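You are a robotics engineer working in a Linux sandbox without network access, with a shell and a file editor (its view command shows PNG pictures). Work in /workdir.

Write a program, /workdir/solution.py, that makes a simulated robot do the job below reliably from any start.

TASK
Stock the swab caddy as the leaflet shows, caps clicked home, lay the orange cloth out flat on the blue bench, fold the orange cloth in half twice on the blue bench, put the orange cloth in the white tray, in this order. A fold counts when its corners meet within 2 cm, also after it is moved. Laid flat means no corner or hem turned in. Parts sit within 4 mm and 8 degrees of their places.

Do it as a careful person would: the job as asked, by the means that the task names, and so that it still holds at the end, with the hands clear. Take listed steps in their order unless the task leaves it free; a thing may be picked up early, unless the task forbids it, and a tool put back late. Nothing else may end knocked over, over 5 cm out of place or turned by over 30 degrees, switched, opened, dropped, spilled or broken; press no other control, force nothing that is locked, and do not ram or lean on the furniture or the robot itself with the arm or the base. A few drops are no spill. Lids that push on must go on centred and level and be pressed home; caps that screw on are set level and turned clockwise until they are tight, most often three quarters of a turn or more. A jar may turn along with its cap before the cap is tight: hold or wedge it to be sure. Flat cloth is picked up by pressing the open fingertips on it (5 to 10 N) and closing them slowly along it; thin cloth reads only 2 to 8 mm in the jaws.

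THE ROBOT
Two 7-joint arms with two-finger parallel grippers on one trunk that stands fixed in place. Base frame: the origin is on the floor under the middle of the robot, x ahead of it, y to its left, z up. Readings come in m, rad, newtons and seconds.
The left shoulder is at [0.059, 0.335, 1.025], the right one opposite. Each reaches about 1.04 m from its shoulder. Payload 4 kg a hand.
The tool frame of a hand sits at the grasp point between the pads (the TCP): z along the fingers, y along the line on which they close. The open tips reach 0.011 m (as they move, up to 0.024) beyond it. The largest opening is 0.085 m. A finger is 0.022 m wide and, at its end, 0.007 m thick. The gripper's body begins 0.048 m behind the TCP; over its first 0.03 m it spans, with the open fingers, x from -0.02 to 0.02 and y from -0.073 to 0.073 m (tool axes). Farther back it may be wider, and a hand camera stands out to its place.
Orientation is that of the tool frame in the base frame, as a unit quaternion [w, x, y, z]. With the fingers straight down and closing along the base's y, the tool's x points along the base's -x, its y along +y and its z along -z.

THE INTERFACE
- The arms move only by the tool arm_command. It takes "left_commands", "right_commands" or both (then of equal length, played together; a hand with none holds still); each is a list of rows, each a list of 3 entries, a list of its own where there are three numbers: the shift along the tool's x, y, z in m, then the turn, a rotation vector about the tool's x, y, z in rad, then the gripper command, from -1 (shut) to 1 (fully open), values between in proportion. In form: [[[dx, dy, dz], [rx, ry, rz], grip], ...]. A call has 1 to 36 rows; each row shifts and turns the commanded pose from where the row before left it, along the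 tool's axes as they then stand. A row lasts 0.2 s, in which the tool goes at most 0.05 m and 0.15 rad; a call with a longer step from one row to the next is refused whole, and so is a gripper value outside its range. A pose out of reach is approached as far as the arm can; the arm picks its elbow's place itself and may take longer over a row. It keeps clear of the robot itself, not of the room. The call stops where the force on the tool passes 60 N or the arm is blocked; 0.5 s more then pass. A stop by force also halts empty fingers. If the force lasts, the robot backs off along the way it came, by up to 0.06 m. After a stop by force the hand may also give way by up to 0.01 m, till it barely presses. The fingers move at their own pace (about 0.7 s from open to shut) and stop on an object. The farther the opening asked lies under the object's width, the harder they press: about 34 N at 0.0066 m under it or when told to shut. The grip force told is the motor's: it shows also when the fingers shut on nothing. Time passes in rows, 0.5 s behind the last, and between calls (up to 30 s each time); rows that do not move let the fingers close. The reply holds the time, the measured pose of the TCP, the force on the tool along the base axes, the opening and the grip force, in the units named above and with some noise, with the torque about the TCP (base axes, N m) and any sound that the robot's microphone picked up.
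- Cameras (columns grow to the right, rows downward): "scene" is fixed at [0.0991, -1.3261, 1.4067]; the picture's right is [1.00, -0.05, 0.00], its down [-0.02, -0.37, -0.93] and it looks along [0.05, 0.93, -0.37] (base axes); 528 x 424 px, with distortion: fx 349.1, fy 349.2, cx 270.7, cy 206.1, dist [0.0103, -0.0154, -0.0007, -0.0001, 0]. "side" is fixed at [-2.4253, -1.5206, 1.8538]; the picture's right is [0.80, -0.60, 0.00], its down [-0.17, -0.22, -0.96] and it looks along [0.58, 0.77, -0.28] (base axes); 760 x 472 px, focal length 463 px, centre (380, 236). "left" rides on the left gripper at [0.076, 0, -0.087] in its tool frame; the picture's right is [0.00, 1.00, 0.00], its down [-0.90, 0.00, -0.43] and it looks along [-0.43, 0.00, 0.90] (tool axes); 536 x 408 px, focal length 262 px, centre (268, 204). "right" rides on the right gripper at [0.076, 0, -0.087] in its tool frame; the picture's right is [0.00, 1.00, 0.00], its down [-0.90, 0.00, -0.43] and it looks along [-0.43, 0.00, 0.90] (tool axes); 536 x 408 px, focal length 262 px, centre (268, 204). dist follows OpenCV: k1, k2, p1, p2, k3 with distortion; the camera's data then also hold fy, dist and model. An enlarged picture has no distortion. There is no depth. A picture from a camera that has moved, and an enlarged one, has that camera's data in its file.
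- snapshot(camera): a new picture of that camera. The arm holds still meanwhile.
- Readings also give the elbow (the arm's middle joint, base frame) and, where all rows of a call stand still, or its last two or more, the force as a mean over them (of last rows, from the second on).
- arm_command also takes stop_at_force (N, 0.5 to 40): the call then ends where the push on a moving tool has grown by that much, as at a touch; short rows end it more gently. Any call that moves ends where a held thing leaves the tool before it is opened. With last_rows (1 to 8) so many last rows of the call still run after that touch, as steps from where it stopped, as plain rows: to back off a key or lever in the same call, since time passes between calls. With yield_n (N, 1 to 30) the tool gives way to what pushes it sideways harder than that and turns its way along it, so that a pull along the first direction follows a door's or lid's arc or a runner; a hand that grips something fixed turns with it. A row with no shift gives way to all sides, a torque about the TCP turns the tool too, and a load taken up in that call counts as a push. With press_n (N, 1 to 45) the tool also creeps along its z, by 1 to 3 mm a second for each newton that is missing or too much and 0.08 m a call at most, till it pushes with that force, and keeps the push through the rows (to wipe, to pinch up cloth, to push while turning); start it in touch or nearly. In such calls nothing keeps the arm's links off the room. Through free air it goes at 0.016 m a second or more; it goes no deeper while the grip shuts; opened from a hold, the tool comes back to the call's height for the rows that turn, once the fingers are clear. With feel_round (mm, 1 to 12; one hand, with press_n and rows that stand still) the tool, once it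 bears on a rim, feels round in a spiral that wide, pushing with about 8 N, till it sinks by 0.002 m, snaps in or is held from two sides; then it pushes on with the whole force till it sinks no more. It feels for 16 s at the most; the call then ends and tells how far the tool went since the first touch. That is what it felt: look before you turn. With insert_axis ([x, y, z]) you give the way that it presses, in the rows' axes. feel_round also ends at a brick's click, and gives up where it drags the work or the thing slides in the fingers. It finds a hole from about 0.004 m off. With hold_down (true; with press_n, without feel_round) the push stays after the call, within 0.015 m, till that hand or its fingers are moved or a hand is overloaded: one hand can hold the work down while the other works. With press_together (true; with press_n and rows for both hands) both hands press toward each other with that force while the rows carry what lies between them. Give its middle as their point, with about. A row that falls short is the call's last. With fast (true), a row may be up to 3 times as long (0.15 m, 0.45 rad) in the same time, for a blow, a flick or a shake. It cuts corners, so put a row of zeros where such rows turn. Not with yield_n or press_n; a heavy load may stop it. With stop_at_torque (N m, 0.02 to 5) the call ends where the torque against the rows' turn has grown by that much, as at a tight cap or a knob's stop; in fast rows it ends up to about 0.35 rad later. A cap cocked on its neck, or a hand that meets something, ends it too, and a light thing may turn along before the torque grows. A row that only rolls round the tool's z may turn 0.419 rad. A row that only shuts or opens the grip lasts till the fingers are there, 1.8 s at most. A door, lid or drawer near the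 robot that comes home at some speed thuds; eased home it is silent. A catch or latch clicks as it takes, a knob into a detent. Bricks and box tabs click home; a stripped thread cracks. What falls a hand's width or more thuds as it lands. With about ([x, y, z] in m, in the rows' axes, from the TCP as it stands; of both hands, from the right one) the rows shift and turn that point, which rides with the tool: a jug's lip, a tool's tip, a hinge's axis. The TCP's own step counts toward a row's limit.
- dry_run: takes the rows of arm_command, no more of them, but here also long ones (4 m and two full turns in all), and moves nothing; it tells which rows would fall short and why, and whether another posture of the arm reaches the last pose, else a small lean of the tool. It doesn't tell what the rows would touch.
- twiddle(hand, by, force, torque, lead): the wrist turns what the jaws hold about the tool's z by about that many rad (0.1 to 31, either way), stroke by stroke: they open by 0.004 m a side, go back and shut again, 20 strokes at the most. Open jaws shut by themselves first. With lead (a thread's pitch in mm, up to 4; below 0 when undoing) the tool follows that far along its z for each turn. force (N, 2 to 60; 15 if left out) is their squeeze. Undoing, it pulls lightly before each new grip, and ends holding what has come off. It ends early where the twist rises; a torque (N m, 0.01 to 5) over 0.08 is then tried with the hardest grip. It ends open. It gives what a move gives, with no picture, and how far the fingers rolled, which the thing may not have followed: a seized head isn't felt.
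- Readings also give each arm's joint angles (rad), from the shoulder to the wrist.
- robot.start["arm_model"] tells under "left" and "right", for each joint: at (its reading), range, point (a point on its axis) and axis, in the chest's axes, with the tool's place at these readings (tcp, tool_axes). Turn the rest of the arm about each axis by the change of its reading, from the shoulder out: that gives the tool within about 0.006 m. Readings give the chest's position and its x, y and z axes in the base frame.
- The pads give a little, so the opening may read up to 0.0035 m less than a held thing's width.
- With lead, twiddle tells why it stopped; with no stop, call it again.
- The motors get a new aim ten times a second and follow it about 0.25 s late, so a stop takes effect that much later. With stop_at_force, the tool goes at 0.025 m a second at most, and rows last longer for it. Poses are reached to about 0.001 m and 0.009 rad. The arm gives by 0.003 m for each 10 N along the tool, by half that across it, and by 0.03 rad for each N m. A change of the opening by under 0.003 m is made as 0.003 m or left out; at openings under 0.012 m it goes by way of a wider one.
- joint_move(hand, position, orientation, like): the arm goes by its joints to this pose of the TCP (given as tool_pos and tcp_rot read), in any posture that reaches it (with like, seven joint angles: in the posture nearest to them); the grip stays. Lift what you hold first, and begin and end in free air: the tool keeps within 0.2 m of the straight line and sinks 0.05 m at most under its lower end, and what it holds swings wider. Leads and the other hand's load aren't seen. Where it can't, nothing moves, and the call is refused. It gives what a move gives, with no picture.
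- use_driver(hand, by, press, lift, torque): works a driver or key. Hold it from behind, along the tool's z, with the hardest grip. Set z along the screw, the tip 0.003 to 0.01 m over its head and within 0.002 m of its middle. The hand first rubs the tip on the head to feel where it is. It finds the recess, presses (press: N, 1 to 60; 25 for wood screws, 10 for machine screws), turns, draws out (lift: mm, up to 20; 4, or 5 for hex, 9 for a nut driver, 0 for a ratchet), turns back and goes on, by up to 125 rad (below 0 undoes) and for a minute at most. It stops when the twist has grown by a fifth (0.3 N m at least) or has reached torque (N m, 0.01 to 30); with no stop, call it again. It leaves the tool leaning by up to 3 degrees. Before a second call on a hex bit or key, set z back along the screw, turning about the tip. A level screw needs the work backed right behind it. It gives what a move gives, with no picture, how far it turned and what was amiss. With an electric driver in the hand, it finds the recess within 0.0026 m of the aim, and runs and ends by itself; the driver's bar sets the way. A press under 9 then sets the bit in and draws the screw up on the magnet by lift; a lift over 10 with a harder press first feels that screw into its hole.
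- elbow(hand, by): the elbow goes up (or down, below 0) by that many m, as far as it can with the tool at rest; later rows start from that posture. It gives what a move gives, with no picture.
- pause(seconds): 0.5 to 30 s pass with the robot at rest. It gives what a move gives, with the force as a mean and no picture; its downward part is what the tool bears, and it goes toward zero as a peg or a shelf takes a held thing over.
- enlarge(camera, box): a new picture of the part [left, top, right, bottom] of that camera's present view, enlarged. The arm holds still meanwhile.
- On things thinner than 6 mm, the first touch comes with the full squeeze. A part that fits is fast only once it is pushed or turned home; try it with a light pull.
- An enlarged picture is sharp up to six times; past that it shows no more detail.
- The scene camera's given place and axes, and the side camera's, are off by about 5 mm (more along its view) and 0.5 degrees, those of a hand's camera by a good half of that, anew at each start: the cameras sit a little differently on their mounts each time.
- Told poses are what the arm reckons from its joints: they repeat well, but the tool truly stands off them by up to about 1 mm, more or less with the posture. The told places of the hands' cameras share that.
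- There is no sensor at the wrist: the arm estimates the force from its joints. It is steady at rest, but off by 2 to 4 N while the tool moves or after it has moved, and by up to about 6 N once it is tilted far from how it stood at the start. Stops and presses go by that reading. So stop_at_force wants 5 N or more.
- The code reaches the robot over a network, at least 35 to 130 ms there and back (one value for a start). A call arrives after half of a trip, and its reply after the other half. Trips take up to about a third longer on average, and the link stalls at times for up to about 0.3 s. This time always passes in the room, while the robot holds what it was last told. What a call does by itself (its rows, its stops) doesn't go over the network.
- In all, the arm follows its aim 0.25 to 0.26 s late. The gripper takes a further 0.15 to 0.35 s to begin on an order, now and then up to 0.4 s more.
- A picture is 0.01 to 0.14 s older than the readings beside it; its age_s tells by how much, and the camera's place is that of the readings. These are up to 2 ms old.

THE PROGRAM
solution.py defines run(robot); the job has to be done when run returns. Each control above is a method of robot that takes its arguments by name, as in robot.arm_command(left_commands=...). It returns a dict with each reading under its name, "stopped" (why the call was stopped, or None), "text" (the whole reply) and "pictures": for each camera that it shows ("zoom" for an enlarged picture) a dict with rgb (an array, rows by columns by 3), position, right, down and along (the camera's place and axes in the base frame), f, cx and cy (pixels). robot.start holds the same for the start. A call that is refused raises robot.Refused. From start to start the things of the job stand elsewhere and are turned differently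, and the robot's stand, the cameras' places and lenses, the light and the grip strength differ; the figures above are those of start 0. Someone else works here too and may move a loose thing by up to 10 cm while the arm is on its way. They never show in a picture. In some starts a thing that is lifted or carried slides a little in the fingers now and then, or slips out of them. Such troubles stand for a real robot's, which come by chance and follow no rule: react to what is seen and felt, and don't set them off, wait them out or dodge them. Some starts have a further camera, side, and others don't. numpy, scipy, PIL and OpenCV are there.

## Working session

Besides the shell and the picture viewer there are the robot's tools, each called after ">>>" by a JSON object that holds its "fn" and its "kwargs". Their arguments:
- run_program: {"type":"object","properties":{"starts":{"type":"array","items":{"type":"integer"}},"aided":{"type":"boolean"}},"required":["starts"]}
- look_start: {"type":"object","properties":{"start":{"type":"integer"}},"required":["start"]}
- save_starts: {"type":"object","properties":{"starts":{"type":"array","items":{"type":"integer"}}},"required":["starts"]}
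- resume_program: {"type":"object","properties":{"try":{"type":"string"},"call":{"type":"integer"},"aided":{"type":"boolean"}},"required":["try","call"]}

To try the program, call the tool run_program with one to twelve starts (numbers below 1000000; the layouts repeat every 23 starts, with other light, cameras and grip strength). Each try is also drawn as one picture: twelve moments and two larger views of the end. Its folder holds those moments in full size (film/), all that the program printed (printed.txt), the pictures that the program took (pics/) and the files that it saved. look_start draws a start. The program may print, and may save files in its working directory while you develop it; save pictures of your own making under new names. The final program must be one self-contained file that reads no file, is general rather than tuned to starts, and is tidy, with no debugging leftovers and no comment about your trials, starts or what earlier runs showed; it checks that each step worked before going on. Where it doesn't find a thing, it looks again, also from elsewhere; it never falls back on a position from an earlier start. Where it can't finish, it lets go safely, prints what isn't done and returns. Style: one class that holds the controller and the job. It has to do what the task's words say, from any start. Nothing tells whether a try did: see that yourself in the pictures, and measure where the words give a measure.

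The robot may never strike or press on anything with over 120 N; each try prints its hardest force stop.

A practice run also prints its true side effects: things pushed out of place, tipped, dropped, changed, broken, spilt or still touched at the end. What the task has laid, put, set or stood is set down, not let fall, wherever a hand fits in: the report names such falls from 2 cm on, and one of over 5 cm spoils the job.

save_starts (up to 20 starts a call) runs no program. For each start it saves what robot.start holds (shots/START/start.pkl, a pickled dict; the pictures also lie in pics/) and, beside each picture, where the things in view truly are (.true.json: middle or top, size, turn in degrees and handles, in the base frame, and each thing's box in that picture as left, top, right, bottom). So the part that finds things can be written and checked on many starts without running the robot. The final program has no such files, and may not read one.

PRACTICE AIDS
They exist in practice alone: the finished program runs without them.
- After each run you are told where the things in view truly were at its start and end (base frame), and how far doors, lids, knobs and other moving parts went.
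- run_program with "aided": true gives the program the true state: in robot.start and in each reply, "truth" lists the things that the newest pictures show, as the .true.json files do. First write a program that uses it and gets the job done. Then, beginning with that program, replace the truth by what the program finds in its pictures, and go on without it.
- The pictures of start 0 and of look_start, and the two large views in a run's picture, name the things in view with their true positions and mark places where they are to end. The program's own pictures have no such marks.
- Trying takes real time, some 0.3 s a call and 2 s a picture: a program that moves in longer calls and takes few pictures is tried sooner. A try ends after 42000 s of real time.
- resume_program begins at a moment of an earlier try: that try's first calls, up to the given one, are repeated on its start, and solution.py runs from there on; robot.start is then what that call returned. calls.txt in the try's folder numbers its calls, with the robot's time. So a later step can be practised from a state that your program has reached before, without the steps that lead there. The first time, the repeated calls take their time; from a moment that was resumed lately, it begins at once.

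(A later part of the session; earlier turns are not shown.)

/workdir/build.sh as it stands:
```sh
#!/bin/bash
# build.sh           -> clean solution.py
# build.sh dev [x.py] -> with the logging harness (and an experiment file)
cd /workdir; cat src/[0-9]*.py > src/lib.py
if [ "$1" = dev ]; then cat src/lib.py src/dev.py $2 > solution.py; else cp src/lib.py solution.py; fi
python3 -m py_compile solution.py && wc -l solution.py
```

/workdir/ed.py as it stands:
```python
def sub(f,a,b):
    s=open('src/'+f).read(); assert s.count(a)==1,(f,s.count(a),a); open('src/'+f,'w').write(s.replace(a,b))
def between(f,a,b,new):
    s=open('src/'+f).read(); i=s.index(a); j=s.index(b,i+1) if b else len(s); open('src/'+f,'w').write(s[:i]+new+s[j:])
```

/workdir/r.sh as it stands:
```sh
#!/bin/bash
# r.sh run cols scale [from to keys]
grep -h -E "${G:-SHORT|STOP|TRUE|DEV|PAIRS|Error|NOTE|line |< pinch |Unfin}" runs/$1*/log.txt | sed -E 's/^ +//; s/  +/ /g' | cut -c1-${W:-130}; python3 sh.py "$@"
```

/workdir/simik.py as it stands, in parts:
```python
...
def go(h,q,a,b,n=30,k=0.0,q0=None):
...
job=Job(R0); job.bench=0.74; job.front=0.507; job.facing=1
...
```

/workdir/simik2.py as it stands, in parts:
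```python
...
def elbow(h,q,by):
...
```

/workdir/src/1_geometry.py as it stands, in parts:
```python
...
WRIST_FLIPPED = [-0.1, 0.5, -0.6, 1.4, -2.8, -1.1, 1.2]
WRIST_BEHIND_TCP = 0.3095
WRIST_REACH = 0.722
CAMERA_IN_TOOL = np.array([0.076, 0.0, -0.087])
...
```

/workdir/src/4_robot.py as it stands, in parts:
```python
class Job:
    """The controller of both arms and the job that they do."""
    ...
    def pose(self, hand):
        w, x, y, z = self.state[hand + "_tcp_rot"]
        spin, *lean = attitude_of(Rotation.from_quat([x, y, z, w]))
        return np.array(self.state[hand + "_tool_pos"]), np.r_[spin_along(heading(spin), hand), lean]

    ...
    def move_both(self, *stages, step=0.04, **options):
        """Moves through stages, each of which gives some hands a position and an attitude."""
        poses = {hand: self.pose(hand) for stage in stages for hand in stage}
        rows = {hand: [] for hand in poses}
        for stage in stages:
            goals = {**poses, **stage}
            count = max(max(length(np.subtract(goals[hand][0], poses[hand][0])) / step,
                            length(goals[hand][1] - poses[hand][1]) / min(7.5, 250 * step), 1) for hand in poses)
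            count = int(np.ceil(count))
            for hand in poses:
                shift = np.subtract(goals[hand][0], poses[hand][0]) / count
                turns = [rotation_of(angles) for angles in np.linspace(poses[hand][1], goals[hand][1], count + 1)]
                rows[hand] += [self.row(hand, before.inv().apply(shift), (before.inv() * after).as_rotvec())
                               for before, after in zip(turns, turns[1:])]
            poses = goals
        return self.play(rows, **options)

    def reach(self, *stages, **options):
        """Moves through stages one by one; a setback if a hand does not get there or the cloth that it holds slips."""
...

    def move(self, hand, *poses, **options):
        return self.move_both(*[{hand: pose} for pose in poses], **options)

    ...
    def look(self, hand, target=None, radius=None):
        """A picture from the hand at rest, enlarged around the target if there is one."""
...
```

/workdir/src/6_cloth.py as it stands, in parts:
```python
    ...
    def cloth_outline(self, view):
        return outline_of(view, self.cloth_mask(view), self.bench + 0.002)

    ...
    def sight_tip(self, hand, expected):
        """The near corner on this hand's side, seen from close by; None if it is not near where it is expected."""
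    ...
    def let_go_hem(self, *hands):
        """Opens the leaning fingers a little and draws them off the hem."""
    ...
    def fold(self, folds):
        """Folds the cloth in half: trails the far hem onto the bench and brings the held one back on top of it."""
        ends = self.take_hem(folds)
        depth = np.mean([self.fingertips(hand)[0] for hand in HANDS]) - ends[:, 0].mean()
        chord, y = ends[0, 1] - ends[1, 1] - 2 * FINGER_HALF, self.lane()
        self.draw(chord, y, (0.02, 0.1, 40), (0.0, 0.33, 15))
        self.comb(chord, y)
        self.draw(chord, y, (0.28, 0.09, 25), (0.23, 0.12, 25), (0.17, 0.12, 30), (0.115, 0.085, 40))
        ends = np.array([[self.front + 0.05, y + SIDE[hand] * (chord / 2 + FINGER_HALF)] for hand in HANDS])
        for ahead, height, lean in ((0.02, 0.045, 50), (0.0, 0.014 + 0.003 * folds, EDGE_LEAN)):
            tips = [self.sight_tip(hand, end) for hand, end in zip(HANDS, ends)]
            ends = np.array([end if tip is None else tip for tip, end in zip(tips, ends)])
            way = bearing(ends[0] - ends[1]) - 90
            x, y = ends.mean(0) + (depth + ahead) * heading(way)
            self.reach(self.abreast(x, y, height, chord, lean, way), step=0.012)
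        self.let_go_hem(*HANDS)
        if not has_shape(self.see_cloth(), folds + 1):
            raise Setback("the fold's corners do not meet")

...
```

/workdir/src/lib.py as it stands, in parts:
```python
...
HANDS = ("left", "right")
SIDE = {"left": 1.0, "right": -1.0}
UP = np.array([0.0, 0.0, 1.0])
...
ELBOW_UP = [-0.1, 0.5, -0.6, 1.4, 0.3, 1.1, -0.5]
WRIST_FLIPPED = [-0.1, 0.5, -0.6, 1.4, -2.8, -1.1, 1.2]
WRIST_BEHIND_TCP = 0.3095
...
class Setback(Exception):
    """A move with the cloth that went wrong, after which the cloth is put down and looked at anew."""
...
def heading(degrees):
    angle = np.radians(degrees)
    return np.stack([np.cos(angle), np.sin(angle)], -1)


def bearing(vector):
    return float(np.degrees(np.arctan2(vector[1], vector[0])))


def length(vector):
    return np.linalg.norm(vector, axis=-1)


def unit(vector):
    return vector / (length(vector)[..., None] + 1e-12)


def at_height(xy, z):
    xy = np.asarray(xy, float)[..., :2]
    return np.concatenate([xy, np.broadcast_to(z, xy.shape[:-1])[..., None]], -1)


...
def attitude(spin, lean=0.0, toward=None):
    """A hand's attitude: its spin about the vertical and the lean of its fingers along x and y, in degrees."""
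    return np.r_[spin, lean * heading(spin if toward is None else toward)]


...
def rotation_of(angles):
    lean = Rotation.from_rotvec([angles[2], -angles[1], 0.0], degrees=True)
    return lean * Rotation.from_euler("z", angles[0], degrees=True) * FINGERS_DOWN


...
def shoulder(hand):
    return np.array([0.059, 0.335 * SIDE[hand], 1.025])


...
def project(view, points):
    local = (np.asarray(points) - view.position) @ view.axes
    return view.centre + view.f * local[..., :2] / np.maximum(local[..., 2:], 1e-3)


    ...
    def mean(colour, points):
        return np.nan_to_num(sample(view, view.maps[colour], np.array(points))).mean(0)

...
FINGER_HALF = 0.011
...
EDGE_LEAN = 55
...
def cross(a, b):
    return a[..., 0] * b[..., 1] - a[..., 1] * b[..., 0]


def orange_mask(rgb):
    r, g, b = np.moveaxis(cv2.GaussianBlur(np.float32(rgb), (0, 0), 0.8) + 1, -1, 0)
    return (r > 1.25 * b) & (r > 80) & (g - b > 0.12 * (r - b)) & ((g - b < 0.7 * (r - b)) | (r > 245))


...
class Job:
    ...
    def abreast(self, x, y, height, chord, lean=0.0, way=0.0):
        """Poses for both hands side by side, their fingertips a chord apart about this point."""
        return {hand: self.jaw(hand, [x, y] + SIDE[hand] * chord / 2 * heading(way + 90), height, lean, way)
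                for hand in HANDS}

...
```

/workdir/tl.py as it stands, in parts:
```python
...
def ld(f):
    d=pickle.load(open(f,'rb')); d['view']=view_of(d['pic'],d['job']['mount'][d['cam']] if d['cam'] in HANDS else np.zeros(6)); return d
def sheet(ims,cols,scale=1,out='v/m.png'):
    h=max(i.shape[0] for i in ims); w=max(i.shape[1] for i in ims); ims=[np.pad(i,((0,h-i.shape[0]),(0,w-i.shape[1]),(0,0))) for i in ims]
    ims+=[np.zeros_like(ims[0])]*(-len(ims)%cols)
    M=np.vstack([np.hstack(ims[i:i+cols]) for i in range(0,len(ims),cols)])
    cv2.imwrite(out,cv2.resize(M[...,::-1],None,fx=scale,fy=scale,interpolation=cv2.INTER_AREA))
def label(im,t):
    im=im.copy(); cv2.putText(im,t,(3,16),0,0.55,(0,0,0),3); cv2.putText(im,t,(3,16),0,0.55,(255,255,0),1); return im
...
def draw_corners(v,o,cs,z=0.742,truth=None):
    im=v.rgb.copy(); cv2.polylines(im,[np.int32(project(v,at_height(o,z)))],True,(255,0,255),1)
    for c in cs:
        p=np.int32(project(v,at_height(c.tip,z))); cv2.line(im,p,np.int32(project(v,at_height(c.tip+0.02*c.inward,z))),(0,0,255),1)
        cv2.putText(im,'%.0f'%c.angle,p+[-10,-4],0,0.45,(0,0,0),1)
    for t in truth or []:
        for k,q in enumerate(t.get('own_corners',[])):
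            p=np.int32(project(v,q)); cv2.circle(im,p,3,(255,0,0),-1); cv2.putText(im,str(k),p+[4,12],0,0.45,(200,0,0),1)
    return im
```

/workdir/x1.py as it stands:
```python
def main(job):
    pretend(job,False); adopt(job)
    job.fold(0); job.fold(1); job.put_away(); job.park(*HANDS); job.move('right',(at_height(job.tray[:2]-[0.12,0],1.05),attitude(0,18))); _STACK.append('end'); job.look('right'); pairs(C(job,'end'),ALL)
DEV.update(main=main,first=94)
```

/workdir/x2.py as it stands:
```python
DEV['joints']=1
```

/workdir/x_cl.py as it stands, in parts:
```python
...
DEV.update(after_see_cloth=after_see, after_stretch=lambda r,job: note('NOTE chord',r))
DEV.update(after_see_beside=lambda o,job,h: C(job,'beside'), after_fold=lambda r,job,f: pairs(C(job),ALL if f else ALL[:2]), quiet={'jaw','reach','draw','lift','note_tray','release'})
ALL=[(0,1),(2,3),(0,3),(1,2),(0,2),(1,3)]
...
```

```bash
cd /workdir && cat > simik3.py <<'E'
from simik2 import *
def seq(like,pts,chord,facing=1,y=-0.025,spin0=90,show=(0,)):
    job.facing=facing
    for h in HANDS:
        a=(np.array([0.48,0.3*SIDE[h],1.02]),attitude(spin0*SIDE[h],10,0)); q,e=ik(h,a[0],rotation_of(a[1]),like); print(h,'ready',np.round(q,1),np.round(fk(h,q,True)[2][3],2))
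        ws=[];ys=[];lim=[];Q=[]
        for pt in pts:
            if not isinstance(pt,tuple): q=elbow(h,q,pt); continue
            b=job.abreast(0.507+pt[0],y,pt[1],chord,pt[2])[h]; q,w=go(h,q,a,b,10); a=b
            rg=np.array(M[h]['range']); m=np.minimum(q-rg[:,0],rg[:,1]-q); ws.append(w); ys.append(SIDE[h]*fk(h,q,True)[2][3][1]); lim.append('%d:%.1f'%(m.argmin()+1,m.min()))
        print(' q6',np.round(ws,1)); print(' y ',np.round(ys,2)); print(' lim',*lim); print(' end',np.round(q,1))
take=[(-0.03,0.16,10),(-0.03,0.06,45),(-0.028,0,55),(0,0,55),(0.02,0.1,40),(0,0.33,15),(-0.11,0.33,5),(-0.11,0.1,5),(0,0.08,5),(0.12,0.08,8)]
fold=[(0.28,0.09,25),(0.23,0.12,25),(0.17,0.12,30),(0.115,0.085,40),(0.08,0.045,50),(0.06,0.014,55),(0.03,0.16,11)]
lay=[(0.28,0.12,35),(0.33,0.32,45),(0.3,0.25,50),(0.16,0.1,50),(0.04,0.02,50),(0,0.003,50),(-0.03,0.16,10)]
if __name__=='__main__':
    like=[-0.8,0.6,-1.2,1.7,-2.2,-1.1,1.3]
    seq(like,take+fold,0.265); seq(like,take+fold,0.128); seq(like,take+lay,0.265)
E
python3 simik3.py | sed 's/  */ /g'
```

```text
left ready [-0.8 0.5 -1.3 1.7 -2.6 -1.2 1. ] [0.17 0.47 1.41]
 q6 [1. 0.7 1.1 1.4 0.7 0.6 1.3 0.8 0.8 0.9 0.8 0.8 0.6 0.3 0.4 0.9 0.3]
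 y [0.36 0.2 0.1 0.12 0.25 0.34 0.34 0.31 0.31 0.31 0.28 0.29 0.27 0.18 0.16 0.12 0.3 ]
 lim 5:0.7 4:0.2 4:0.1 4:0.2 4:0.3 5:0.4 5:0.2 5:0.5 5:0.5 5:0.6 5:0.7 5:0.7 5:0.9 4:0.6 4:0.4 4:0.3 5:0.4
 end [ 0.2 0.6 -0.5 1.6 -2.7 -0.9 0.7]
right ready [-0.8 0.5 -1.3 1.7 -2.6 -1.2 1. ] [ 0.17 -0.47 1.41]
 q6 [1. 0.6 1.2 1.5 0.7 0.5 1.3 0.7 0.7 0.8 0.8 0.7 0.5 0. 0.5 0.8 0.1]
 y [ 0.39 0.24 0.14 0.17 0.28 0.35 0.35 0.33 0.33 0.33 0.31 0.31 0.29 0.04 -0.06 -0.08 0.09]
 lim 5:0.7 4:0.0 4:0.0 4:0.1 4:0.2 5:0.3 5:0.1 5:0.4 5:0.5 5:0.5 5:0.7 5:0.7 5:0.8 4:0.5 4:0.2 4:0.2 4:0.8
 end [ 1.1 0.7 1.2 1.7 -0.7 1. -1.3]
left ready [-0.8 0.5 -1.3 1.7 -2.6 -1.2 1. ] [0.17 0.47 1.41]
 q6 [1.1 0.8 1. 1.3 0.8 0.7 1.4 0.9 0.9 1. 1. 0.9 0.7 0.5 0.5 0.8 0.5]
 y [0.31 0.15 0.07 0.08 0.21 0.3 0.31 0.27 0.27 0.26 0.24 0.25 0.24 0.17 0.12 0.08 0.27]
 lim 5:0.7 4:0.3 4:0.3 4:0.4 4:0.5 5:0.5 5:0.3 5:0.5 5:0.6 5:0.6 5:0.8 5:0.8 5:0.9 4:0.7 4:0.5 4:0.4 5:0.5
 end [ 0.3 0.6 -0.6 1.5 -2.6 -1. 0.6]
right ready [-0.8 0.5 -1.3 1.7 -2.6 -1.2 1. ] [ 0.17 -0.47 1.41]
 q6 [1. 0.7 1.1 1.4 0.7 0.6 1.3 0.8 0.8 0.9 0.9 0.8 0.6 0.3 0.4 0.9 0.3]
 y [0.35 0.18 0.09 0.11 0.24 0.33 0.34 0.3 0.3 0.3 0.27 0.28 0.27 0.18 0.15 0.11 0.29]
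 lim 5:0.7 4:0.2 4:0.2 4:0.2 4:0.4 5:0.4 5:0.2 5:0.5 5:0.5 5:0.6 5:0.7 5:0.7 5:0.9 4:0.6 4:0.4 4:0.3 5:0.4
 end [ 0.2 0.6 -0.5 1.6 -2.7 -0.9 0.7]
left ready [-0.8 0.5 -1.3 1.7 -2.6 -1.2 1. ] [0.17 0.47 1.41]
 q6 [1. 0.7 1.1 1.4 0.7 0.6 1.3 0.8 0.8 0.9 0.6 0.6 0.5 0.3 0.6 1. 0.4]
 y [0.36 0.2 0.1 0.12 0.25 0.34 0.34 0.31 0.31 0.31 0.27 0.28 0.26 0.2 0.15 0.12 0.31]
 lim 5:0.7 4:0.2 4:0.1 4:0.2 4:0.3 5:0.4 5:0.2 5:0.5 5:0.5 5:0.6 5:0.9 5:0.8 5:1.1 4:0.6 4:0.3 4:0.2 5:0.4
 end [ 0.2 0.5 -0.6 1.8 -2.7 -0.9 0.6]
right ready [-0.8 0.5 -1.3 1.7 -2.6 -1.2 1. ] [ 0.17 -0.47 1.41]
 q6 [1. 0.6 1.2 1.5 0.7 0.5 1.3 0.7 0.7 0.8 0.5 0.5 0.4 0.1 0.6 1.1 0.2]
 y [0.39 0.24 0.14 0.17 0.28 0.35 0.35 0.33 0.33 0.33 0.29 0.31 0.27 0.24 0.19 0.16 0.32]
 lim 5:0.7 4:0.0 4:0.0 4:0.1 4:0.2 5:0.3 5:0.1 5:0.4 5:0.5 5:0.5 5:0.8 5:0.7 5:1.0 4:0.5 4:0.2 4:0.1 5:0.3
 end [ 0.1 0.4 -0.5 1.8 -2.8 -0.8 0.8]
```

```bash
cd /workdir && cat > simik4.py <<'E'
from simik3 import *
def drop(h,q,deg):
    p,R,P=fk(h,q,True); line=unit(p-WRIST_BEHIND_TCP*R[:,2]-shoulder(h)); arm=P[3]-shoulder(h); arm=arm-(arm@line)*line
    top=unit(UP-line[2]*line); sw=np.degrees(np.arctan2(SIDE[h]*np.cross(arm,top)@line,arm@top))
    return arm[2]-heading(deg)[0]*length(arm)*top[2],sw
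def seq(like,pts,chord,facing=1,y=-0.025,spin0=90,deg=30,hands=HANDS):
    job.facing=facing
    for h in hands:
        a=(np.array([0.48,0.3*SIDE[h],1.02]),attitude(spin0*SIDE[h],10,0)); q,e=ik(h,a[0],rotation_of(a[1]),like); out=[]; last=10
        for pt in pts:
            d,sw=drop(h,q,deg); s=''
            if max(last,pt[2])>28 and d>0.012: q=elbow(h,q,-d); s='E%d:%d '%(sw,d*1000)
            b=job.abreast(0.507+pt[0],y,pt[1],chord,pt[2])[h]; q,w=go(h,q,a,b,10); a=b; last=pt[2]
            rg=np.array(M[h]['range']); m=np.minimum(q-rg[:,0],rg[:,1]-q)
            out.append(s+'%.1f/%d'%(w,100*SIDE[h]*fk(h,q,True)[2][3][1])+('!%d'%(m.argmin()+1) if m.min()<0.05 else ''))
        print(h[0],*out)
if __name__=='__main__':
    like=WRIST_FLIPPED
    seq(like,take+fold,0.265); seq(like,take+fold,0.128); seq(like,take+lay,0.265)
    seq(ELBOW_UP,[(0.1,0.2,0),(0.05,0.33,0)]+take[6:]+lay,0.265,-1,spin0=0)
E
python3 simik4.py
```

```text
l 0.9/30 E14:25 0.6/18 E19:24 1.2/12 1.5/14 0.8/27 E23:15 0.8/37 1.4/38 0.9/35 0.9/35 1.0/34 1.0/31 1.0/33 0.8/32 0.7/28 E23:15 0.9/26 1.2/22 0.8/36
r 0.8/32 E13:27 0.5/22!4 E21:19 1.3/16!4 1.6/18 0.8/30 E21:19 0.7/40 1.4/40 0.8/38 0.8/38 1.0/38 0.9/35 0.9/36 0.7/35 0.6/31 E22:17 0.8/31 1.2/27 0.7/39
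l 0.9/26 E16:21 0.7/13 E14:30 1.2/9 1.4/10 0.9/23 0.9/31 1.5/32 0.9/29 1.0/29 1.1/28 1.0/25 1.0/27 0.8/27 0.7/22 E19:20 0.9/20 1.1/16 0.9/31
r 0.9/29 E15:24 0.6/17 E17:26 1.2/11 1.5/13 0.9/26 E24:13 0.9/36 1.4/37 0.9/34 0.9/34 1.0/33 1.0/30 1.0/31 0.8/31 0.7/27 E24:13 0.9/24 1.2/20 0.8/35
l 0.9/30 E14:25 0.6/18 E19:24 1.2/12 1.5/14 0.8/27 E23:15 0.8/37 1.4/38 0.9/35 0.9/35 1.0/34 0.8/31 0.8/31 0.7/31 0.7/28 E24:12 1.0/23 1.3/20 0.8/37
r 0.8/32 E13:27 0.5/22!4 E21:19 1.3/16!4 1.6/18 0.8/30 E21:19 0.7/40 1.4/40 0.8/38 0.8/38 1.0/38 0.7/35 0.7/35 0.6/34 0.6/32 E24:12 1.0/28 1.4/25 0.7/40
l 1.1/31 1.5/31 1.4/35 0.8/32 0.8/32 0.9/31 0.7/28 E22:12 0.8/31 0.7/30 0.6/26 E19:21 1.0/23 1.3/20 0.8/37
r 1.1/35 1.5/34 1.4/36 0.7/35 0.7/35 0.9/35 0.6/31 E21:14 0.7/34 0.6/33 0.5/31 E22:17 0.9/28 1.4/25 0.7/40
```

```bash
cd /workdir && python3 - <<'E'
from ed import *
sub('4_robot.py','''        for stage in stages:
            for _ in range(2):
                self.move_both(stage, **options)''','''        for stage in stages:
            for hand, (_, angles) in stage.items():
                if max(length(angles[1:]), length(self.pose(hand)[1][1:])) > 28:
                    self.splay(hand)
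            for _ in range(2):
                self.move_both(stage, **options)''')
sub('4_robot.py','''    def move(self, hand, *poses''','''    def splay(self, hand):
        """Swings the elbow outward, so that the wrist does not pass through straight as the fingers lean forward."""
        position, angles = self.pose(hand)
        line = unit(position - WRIST_BEHIND_TCP * rotation_of(angles).apply(UP) - shoulder(hand))
        arm, top = (way - (way @ line) * line for way in (self.state[hand + "_elbow"] - shoulder(hand), UP))
        drop = arm[2] - heading(ELBOW_SWING)[0] * length(arm) * length(top)
        if drop > 0.012 and SIDE[hand] * np.cross(arm, top) @ line > 0:
            self.state = self.robot.elbow(hand=hand, by=-float(drop))

    def move(self, hand, *poses''')
sub('1_geometry.py','WRIST_BEHIND_TCP = 0.3095\n','ELBOW_SWING = 30\nWRIST_BEHIND_TCP = 0.3095\n')
sub('6_cloth.py','self.front + 0.05, y + SIDE[hand] * (chord / 2','self.front + 0.065, y + SIDE[hand] * (chord / 2')
E
sed -i "s/quiet={'jaw',/quiet={'splay','jaw',/" x_cl.py
./build.sh dev "x_cl.py x1.py x2.py"
```

```text
1620 solution.py
```

>>> {"fn": "resume_program", "kwargs": {"try": "045_start1", "call": 94, "aided": true}}

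```text
start 1: the program crashed; ended at 565 s after 142 calls; force stops 0; side effects: none; picture: runs/052_start1/film.png
truly, at the start (base frame, m): alcohol spray middle [0.685, 0.375, 0.799], turned -90.0 degrees; swab tube middle [0.6, 0.375, 0.785], turned -90.0 degrees; swab tube middle [0.6, 0.325, 0.785], turned -90.0 degrees; inspection torch middle [0.685, 0.25, 0.79], turned -90.0 degrees; die brush middle [0.689, 0.19, 0.754], turned -90.0 degrees; test strip vial middle [0.733, 0.33, 0.776], turned -90.0 degrees; spray cap middle [0.685, 0.312, 0.762], turned -90.0 degrees; test swab middle [0.6, 0.257, 0.786], turned -90.0 degrees; test swab middle [0.603, 0.204, 0.786], turned -90.0 degrees; orange cloth middle [0.745, -0.082, 0.76], its own corners [[0.823, -0.037, 0.741], [0.801, -0.12, 0.741], [0.777, -0.111, 0.785], [0.708, 0.019, 0.741]], 24% lying open; blue bench top [0.81, 0.05, 0.74], turned -90.0 degrees; white tray top [0.743, -0.4, 0.744], turned -65.0 degrees; caddy board middle [0.71, 0.29, 0.769], turned -90.0 degrees; swab caddy middle [0.81, 0.29, 0.765], turned -90.0 degrees; cloth tray middle [0.743, -0.4, 0.752], turned -65.0 degrees
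truly, at the end (base frame, m): alcohol spray middle [0.685, 0.375, 0.799], turned -90.0 degrees; inspection torch middle [0.685, 0.25, 0.79], turned -90.0 degrees; die brush middle [0.689, 0.19, 0.754], turned -90.0 degrees; test strip vial middle [0.733, 0.33, 0.776], turned -90.0 degrees; spray cap middle [0.685, 0.312, 0.762], turned -90.0 degrees; orange cloth middle [0.641, -0.018, 0.742], its own corners [[0.787, -0.091, 0.745], [0.786, -0.09, 0.746], [0.494, -0.074, 0.735], [0.494, -0.091, 0.737]], 50% lying open; blue bench top [0.81, 0.05, 0.74], turned -90.0 degrees; white tray top [0.743, -0.4, 0.744], turned -65.0 degrees; caddy board middle [0.71, 0.29, 0.769], turned -90.0 degrees; pink mailer front wall middle [0.7, 0.137, 0.501], turned to 0.0 degrees (shut 90.0, open 0.0); swab caddy middle [0.81, 0.29, 0.765], turned -90.0 degrees; cloth tray middle [0.743, -0.4, 0.752], turned -65.0 degrees
truly, parts that move: pink mailer front wall turns from 90 (shut) to 0 (open) degrees: 0 at the start, 0 to 0 on the way, 0 at the end
Traceback (most recent call last):
  File "solution.py", line 1584, in run
    try: DEV.get('main', Job.run)(job)
         ~~~~~~~~~~~~~~~~~~~~~~~~^^^^^
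  File "solution.py", line 1618, in main
    job.fold(0); job.fold(1); job.put_away(); job.park(*HANDS); job.move('right',(at_height(job.tray[:2]-[0.12,0],1.05),attitude(0,18))); _STACK.append('end'); job.look('right'); pairs(C(job,'end'),ALL)
                 ~~~~~~~~^^^
  File "solution.py", line 1568, in g
    try: r = f(*a, **k)
             ~^^^^^^^^^
  File "solution.py", line 1483, in fold
    ends = self.take_hem(folds)
  File "solution.py", line 1568, in g
    try: r = f(*a, **k)
             ~^^^^^^^^^
  File "solution.py", line 1343, in take_hem
    raise Setback("the hem was not gripped")
<run_path>.Setback: the hem was not gripped
```

```bash
cd /workdir && cat sh.py | head -30; G="SHORT|STOP|TRUE|PAIRS|NOTE|< (present|sight_tip|grip_edge|unmoved)|> slide" W=170 ./r.sh 052 5 0.55 2>&1 | cut -c1-170
```

```text
import sys; from tl import *
run=sys.argv[1]; cols=int(sys.argv[2]); sc=float(sys.argv[3]); fs=sorted(glob.glob(f'runs/{run}*/*.pkl'))
if len(sys.argv)>4: fs=[f for f in fs if int(sys.argv[4])<=int(f.split('/')[-1][:4])<=int(sys.argv[5])]
if len(sys.argv)>6: fs=[f for f in fs if any(k in f.split('/')[-1] for k in sys.argv[6].split(','))]
ims=[]
for f in fs:
    d=ld(f); v=d['view']; im=v.rgb
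    if 'see_cloth' in f or 'sight_corner' in f or 'see_beside' in f:
        o=outline_of(v,hide_caddy(v,orange_mask(v.rgb)),0.742)
        if o is not None: im=draw_corners(v,o,find_corners(o),truth=d['truth'])
    ims.append(label(im[:260] if 'see_cloth' in f or 'see_beside' in f else im,f.split('_start')[1][:-4]))
sheet(ims,cols,sc)
TRUE seen [[796,-177,7],[503,-168,1],[512,125,1],[804,114,1]] open 0.99 top 12 
NOTE area 0.945 sides [295. 296. 295. 296.] gaps [ 5. 6. 5. 12.] front 0.508 lane -0.025
> slide <(578, 2)> [[ 0.5091 0.1217] [ 0.501 -0.167 ] [ 0.7928 -0.1776] [ 0.7957 0.1116]] 0.2 0.2 0
< unmoved True
< unmoved True
TRUE seen [[788,-168,7],[495,-170,-3],[495,124,-7],[786,122,1]] open 1 top 12 
NOTE area 0.940 sides [295. 294. 295. 294.] gaps [ 7. 6. 5. 11.] front 0.508 lane -0.025
< present [[ 0.4941 0.1184] [ 0.4939 -0.1677]]
< sight_tip [0.4897 0.1297]
< sight_tip [ 0.4924 -0.1707]
< grip_edge True
< sight_tip [0.5764 0.1184]
< sight_tip [ 0.5478 -0.1671]
< sight_tip [0.579 0.1166]
< sight_tip [ 0.5478 -0.1681]
TRUE seen [[541,-173,4],[542,-171,6],[568,122,6],[552,119,15]] open 0.51 top 16 
NOTE area 0.475 sides [301. 147. 301. 147.] gaps [7. 8. 4. 4.] front 0.508 lane -0.025
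TRUE [[541,-173,4],[542,-171,6],[568,122,6],[552,119,15]] open 0.51 top 16 
PAIRS 2/3 16/19
TRUE seen [[541,-173,4],[542,-171,6],[568,122,6],[552,119,15]] open 0.51 top 16 
NOTE area 0.476 sides [301. 147. 301. 147.] gaps [7. 8. 4. 3.] front 0.508 lane -0.025
> slide <(438, 2)> [[ 0.5462 0.1187] [ 0.537 -0.1719] [ 0.6796 -0.1819] [ 0.6909 0.1177]] 0.01 0.2 90
< unmoved True
< unmoved True
TRUE seen [[787,-91,5],[786,-90,6],[494,-74,-5],[494,-91,-3]] open 0.5 top 13 
NOTE area 0.475 sides [147. 300. 147. 300.] gaps [5. 9. 6. 3.] front 0.508 lane -0.025
< present [[ 0.4875 0.0527] [ 0.4923 -0.0909]]
< sight_tip [0.4891 0.0769]
< sight_tip [ 0.4919 -0.0917]
TRUE seen [[787,-91,5],[786,-90,6],[494,-74,-5],[494,-91,-3]] open 0.5 top 13 
NOTE area 0.475 sides [147. 300. 147. 300.] gaps [5. 9. 7. 3.] front 0.508 lane -0.025
< present [[ 0.4885 0.0536] [ 0.4926 -0.0912]]
< sight_tip [0.489 0.0761]
< sight_tip [ 0.4921 -0.0916]
TRUE seen [[787,-91,5],[786,-90,6],[494,-74,-5],[494,-91,-3]] open 0.5 top 13 
NOTE area 0.474 sides [147. 301. 147. 301.] gaps [4. 9. 7. 4.] front 0.508 lane -0.025
< present [[ 0.4871 0.053 ] [ 0.4927 -0.0906]]
< sight_tip [0.488 0.0769]
< sight_tip [ 0.4915 -0.0914]
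```

```bash
cd /workdir && G=XXXX ./r.sh 052 4 0.6 130 215 sight_tip,see_cloth
```

```text
(no output)
```

View /workdir/v/m.png

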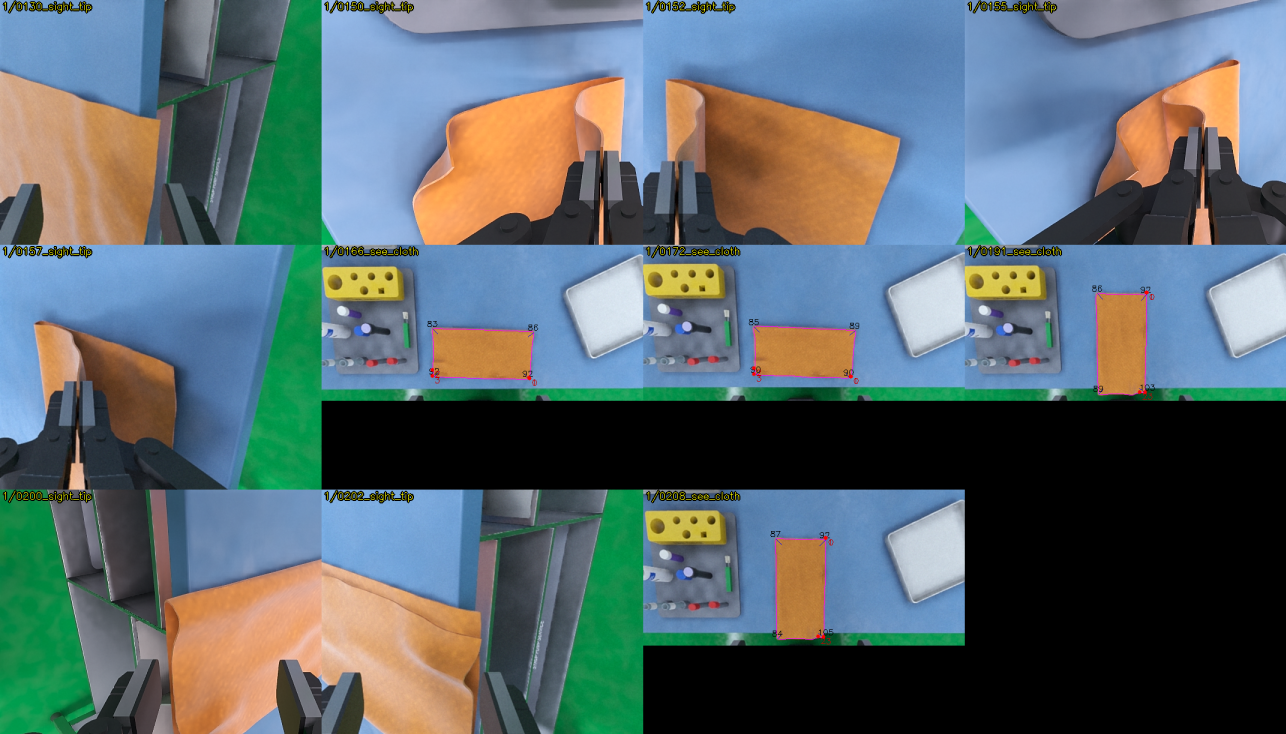

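```bash
cd /workdir && cat > t1.py <<'E'
from tl import *
ims=[]
for n in ('0200','0150','0155','0128'):
    d=ld(glob.glob(f'runs/052*/{n}*.pkl')[0]); v=d['view']; m=orange_mask(v.rgb); im=v.rgb.copy()
    cs=cv2.findContours(np.uint8(m),cv2.RETR_LIST,cv2.CHAIN_APPROX_NONE)[0]; cv2.drawContours(im,cs,-1,(0,255,255),1)
    for t in d['truth']:
        for k,q in enumerate(t.get('own_corners',[])):
            p=np.int32(project(v,q)); cv2.circle(im,p,3,(255,0,0),-1); cv2.putText(im,str(k),p+[4,12],0,0.5,(200,0,0),1)
        if 'own_corners' in t: print(n,np.round(np.array(t['own_corners'])*1000).tolist(),np.round(v.position*1000))
    ims.append(label(im,n))
    if n=='0200': print([v.rgb[y,x].tolist() for x,y in ((285,100),(287,140),(283,160),(330,250),(400,300))])
sheet(ims,2,0.9)
E
python3 t1.py
```

```text
0200 [[787.0, -91.0, 745.0], [786.0, -90.0, 746.0], [494.0, -74.0, 735.0], [494.0, -91.0, 737.0]] [399. 118. 880.]
[[55, 89, 117], [57, 92, 122], [121, 81, 74], [215, 147, 107], [227, 155, 106]]
0150 [[547.0, -171.0, 746.0], [615.0, -171.0, 838.0], [617.0, 124.0, 831.0], [569.0, 104.0, 772.0]] [552. 184. 910.]
0155 [[545.0, -172.0, 746.0], [566.0, -172.0, 796.0], [599.0, 122.0, 791.0], [569.0, 103.0, 772.0]] [528. 189. 858.]
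0128 [[788.0, -168.0, 747.0], [495.0, -170.0, 737.0], [495.0, 124.0, 733.0], [786.0, 122.0, 741.0]] [400. 183. 880.]
```

View /workdir/v/m.png

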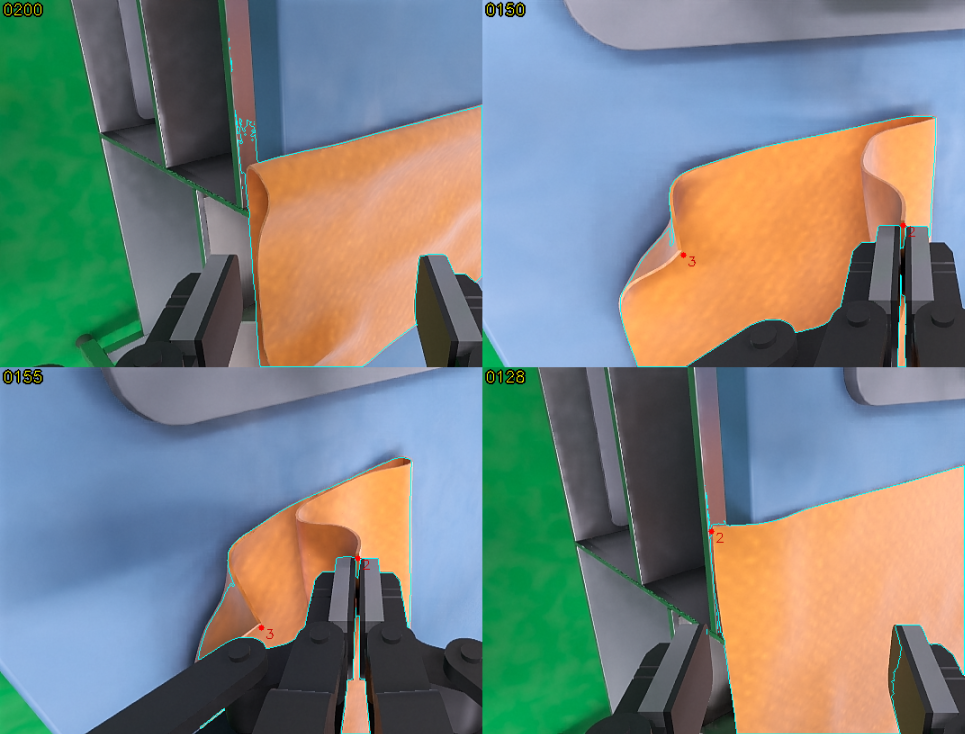

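```bash
cd /workdir && python3 - <<'E'
from ed import *
between('6_cloth.py','    def sight_tip','    def unmoved','''    def sight_tip(self, hand, expected):
        """Where the near hem and this hand's side of the cloth meet, seen from close by; None if not near there."""
        outline = self.cloth_outline(self.look(hand, at_height(expected, self.bench), 0.08))
        if outline is None:
            return None
        ahead, inward = ((outline - expected) * [1, -SIDE[hand]])[length(outline - expected) < 0.08].T
        side = inward[ahead > 0.025].min(initial=1.0)
        hem = ahead[inward > side + 0.01].min(initial=1.0)
        return expected + [hem, -SIDE[hand] * side] if length([hem, side]) < 0.045 else None

''')
E
./build.sh >/dev/null; cat > t1.py <<'E'
from tl import *
class R0: start={}
for n,e in (('0128',(.494,.118)),('0130',(.494,-.168)),('0150',(.572,.118)),('0152',(.572,-.168)),('0155',(.55,.122)),('0157',(.548,-.17)),('0200',(.4875,.053)),('0202',(.492,-.091))):
    d=ld(glob.glob(f'runs/052*/{n}*.pkl')[0]); j=Job(R0); vars(j).update(d['job']); j.look=lambda *a: d['view']
    print(n,np.round(1000*j.sight_tip(d['cam'],np.array(e))),[np.round(np.array(t['own_corners'])*1000).astype(int).tolist() for t in d['truth'] if 'own_corners' in t])
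E
python3 t1.py; sed -n '186,192p' runs/052*/calls.txt | cut -c1-100; grep -n -E "#(18[6-9]|19[01]) " runs/052*/log.txt | cut -c1-120
```

```text
0128 [488. 126.] [[[788, -168, 747], [495, -170, 737], [495, 124, 733], [786, 122, 741]]]
0130 [ 492. -170.] [[[788, -168, 747], [495, -170, 737], [495, 124, 733], [786, 122, 741]]]
0150 [545. 124.] [[[547, -171, 746], [615, -171, 838], [617, 124, 831], [569, 104, 772]]]
0152 [ 545. -172.] [[[547, -171, 746], [615, -171, 838], [617, 124, 831], [569, 104, 772]]]
0155 [555. 123.] [[[545, -172, 746], [566, -172, 796], [599, 122, 791], [569, 103, 772]]]
0157 [ 543. -174.] [[[545, -172, 746], [566, -172, 796], [599, 122, 791], [569, 103, 772]]]
0200 [488.  59.] [[[787, -91, 745], [786, -90, 746], [494, -74, 735], [494, -91, 737]]]
0202 [489. -90.] [[[787, -91, 745], [786, -90, 746], [494, -74, 735], [494, -91, 737]]]
186 412.5 s arm_command
187 418.6 s joint_move
188 422.6 s joint_move
189 424.8 s arm_command
190 425.9 s pause
191 426.0 s snapshot
192 427.6 s arm_command
164:        #186 t412.5 l [0.5378, 0.0374, 0.96] F[0.8, 0.0, -0.5] op 0.0851 r [0.7377, 0.0362, 0.9602] F[1.0, -0.3, 1.0
166:          #187 t418.6 l [0.4805, 0.3, 1.0207] F[2.0, 0.6, -0.6] op 0.0851   Q[-0.3  0.2 -0.5  1.7  0.1  1.  -0.2]
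169:          #188 t422.6 r [0.4799, -0.3003, 1.0204] F[0.2, 0.5, 0.6] op 0.0851   Q[-0.3  0.2 -0.4  1.8  0.1  1.  -0.2]
171:        #189 t424.8 r [0.5913, -0.0298, 1.1076] F[3.0, -2.9, 2.1] op 0.0851   Q[ 0.4  0.6 -0.4  1.   0.4  1.4 -0.8]
172:        #191 pic 0191_see_cloth
```

```bash
cd /workdir && python3 - <<'E'
from ed import *
between('6_cloth.py','        ends = np.array([[self.front + 0.065','        self.let_go_hem(*HANDS)\n        if not has_shape','''        ends = [self.sight_tip(hand, np.array([self.front + 0.05, y + SIDE[hand] * (chord / 2 + FINGER_HALF)]))
                for hand in HANDS]
        if any(end is None for end in ends):
            raise Setback("the trailing hem is not where it should be")
        way = bearing(ends[0] - ends[1]) - 90
        self.reach(*[self.abreast(*(np.mean(ends, 0) + (depth + ahead) * heading(way)), height, chord, lean, way)
                     for ahead, height, lean in ((0.022, 0.045, 50), (0.002, 0.014 + 0.003 * folds, EDGE_LEAN))],
                   step=0.012)
''')
E
sed -i 's/job.fold(0); job.fold(1)/job.fold(1)/; s/first=94/first=188/' x1.py; ./build.sh dev "x_cl.py x1.py x2.py"
```

```text
1622 solution.py
```

>>> {"fn": "resume_program", "kwargs": {"try": "052_start1", "call": 188, "aided": true}}

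```text
start 1: the program ran to its end; ended at 668 s after 122 calls; force stops 0; side effects: none; picture: runs/053_start1/film.png
truly, at the start (base frame, m): alcohol spray middle [0.685, 0.375, 0.799], turned -90.0 degrees; swab tube middle [0.6, 0.375, 0.785], turned -90.0 degrees; swab tube middle [0.6, 0.325, 0.785], turned -90.0 degrees; inspection torch middle [0.685, 0.25, 0.79], turned -90.0 degrees; die brush middle [0.689, 0.19, 0.754], turned -90.0 degrees; test strip vial middle [0.733, 0.33, 0.776], turned -90.0 degrees; spray cap middle [0.685, 0.312, 0.762], turned -90.0 degrees; test swab middle [0.6, 0.257, 0.786], turned -90.0 degrees; test swab middle [0.603, 0.204, 0.786], turned -90.0 degrees; orange cloth middle [0.745, -0.082, 0.76], its own corners [[0.823, -0.037, 0.741], [0.801, -0.12, 0.741], [0.777, -0.111, 0.785], [0.708, 0.019, 0.741]], 24% lying open; blue bench top [0.81, 0.05, 0.74], turned -90.0 degrees; white tray top [0.743, -0.4, 0.744], turned -65.0 degrees; caddy board middle [0.71, 0.29, 0.769], turned -90.0 degrees; swab caddy middle [0.81, 0.29, 0.765], turned -90.0 degrees; cloth tray middle [0.743, -0.4, 0.752], turned -65.0 degrees
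truly, at the end (base frame, m): alcohol spray middle [0.685, 0.375, 0.799], turned -90.0 degrees; inspection torch middle [0.685, 0.25, 0.79], turned -90.0 degrees; die brush middle [0.689, 0.19, 0.754], turned -90.0 degrees; test strip vial middle [0.733, 0.33, 0.776], turned -90.0 degrees; spray cap middle [0.685, 0.312, 0.762], turned -90.0 degrees; orange cloth middle [0.722, -0.401, 0.751], its own corners [[0.691, -0.49, 0.747], [0.704, -0.49, 0.745], [0.684, -0.488, 0.756], [0.686, -0.492, 0.756]], 25% lying open; blue bench top [0.81, 0.05, 0.74], turned -90.0 degrees; white tray top [0.743, -0.4, 0.744], turned -65.0 degrees; cloth tray middle [0.743, -0.4, 0.752], turned -65.0 degrees; caddy board middle [0.71, 0.29, 0.769], turned -90.0 degrees; swab caddy middle [0.81, 0.29, 0.765], turned -90.0 degrees
truly, parts that move: pink mailer front wall turns from 90 (shut) to 0 (open) degrees: 0 at the start, 0 to 0 on the way, 0 at the end
```

```bash
cd /workdir && G="SHORT|STOP|TRUE|PAIRS|NOTE|< (present|sight_tip|grip_edge)|> slide" W=130 ./r.sh 053 4 0.6 205 400 sight_tip,see_cloth,end,put_away 2>&1 | cut -c1-150
```

```text
TRUE seen [[787,-91,5],[786,-90,6],[494,-74,-5],[494,-91,-3]] open 0.5 top 13 
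NOTE area 0.475 sides [147. 300. 147. 300.] gaps [4. 9. 6. 3.] front 0.508 lane -0.025
< present [[ 0.4885 0.0535] [ 0.4939 -0.0911]]
< sight_tip [0.4887 0.0589]
< sight_tip [ 0.4884 -0.0895]
< grip_edge True
< sight_tip [0.5664 0.0565]
< sight_tip [ 0.5661 -0.0927]
TRUE seen [[566,-89,4],[570,-95,1],[561,-82,13],[562,-89,14]] open 0.26 top 16 
NOTE area 0.243 sides [151. 153. 151. 153.] gaps [5. 7. 7. 5.] front 0.508 lane -0.025
TRUE [[566,-89,4],[570,-95,1],[561,-82,13],[562,-89,14]] open 0.26 top 16 
PAIRS 7/8 7/7 4/11 16/20 9/12 10/16
TRUE seen [[566,-89,4],[570,-95,1],[561,-82,13],[562,-89,14]] open 0.26 top 16 
NOTE area 0.243 sides [150. 152. 150. 152.] gaps [4. 6. 6. 4.] front 0.508 lane -0.025
> slide <(292, 2)> [[ 0.5608 0.0553] [ 0.5569 -0.0902] [ 0.7052 -0.0944] [ 0.7082 0.0528]] 0.01 0.12 0
TRUE seen [[500,-91,4],[503,-98,1],[495,-85,13],[496,-92,14]] open 0.27 top 14 
NOTE area 0.243 sides [151. 152. 151. 152.] gaps [6. 5. 7. 5.] front 0.508 lane -0.025
> slide <(293, 2)> [[ 0.4988 0.0532] [ 0.4891 -0.0931] [ 0.6374 -0.0997] [ 0.6439 0.0478]] 0.01 0.12 0
TRUE seen [[499,-94,4],[502,-100,1],[494,-88,13],[496,-94,14]] open 0.27 top 14 
NOTE area 0.244 sides [152. 152. 152. 152.] gaps [4. 5. 8. 5.] front 0.508 lane -0.025
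< present [[ 0.4937 0.05 ] [ 0.4885 -0.0968]]
< sight_tip [ 0.4975 -0.0979]
< grip_edge True
TRUE end [[691,-490,7],[704,-490,5],[684,-488,16],[686,-492,16]] open 0.25 top 25 
PAIRS 13/13 4/4 5/10 20/23 7/12 18/21
```

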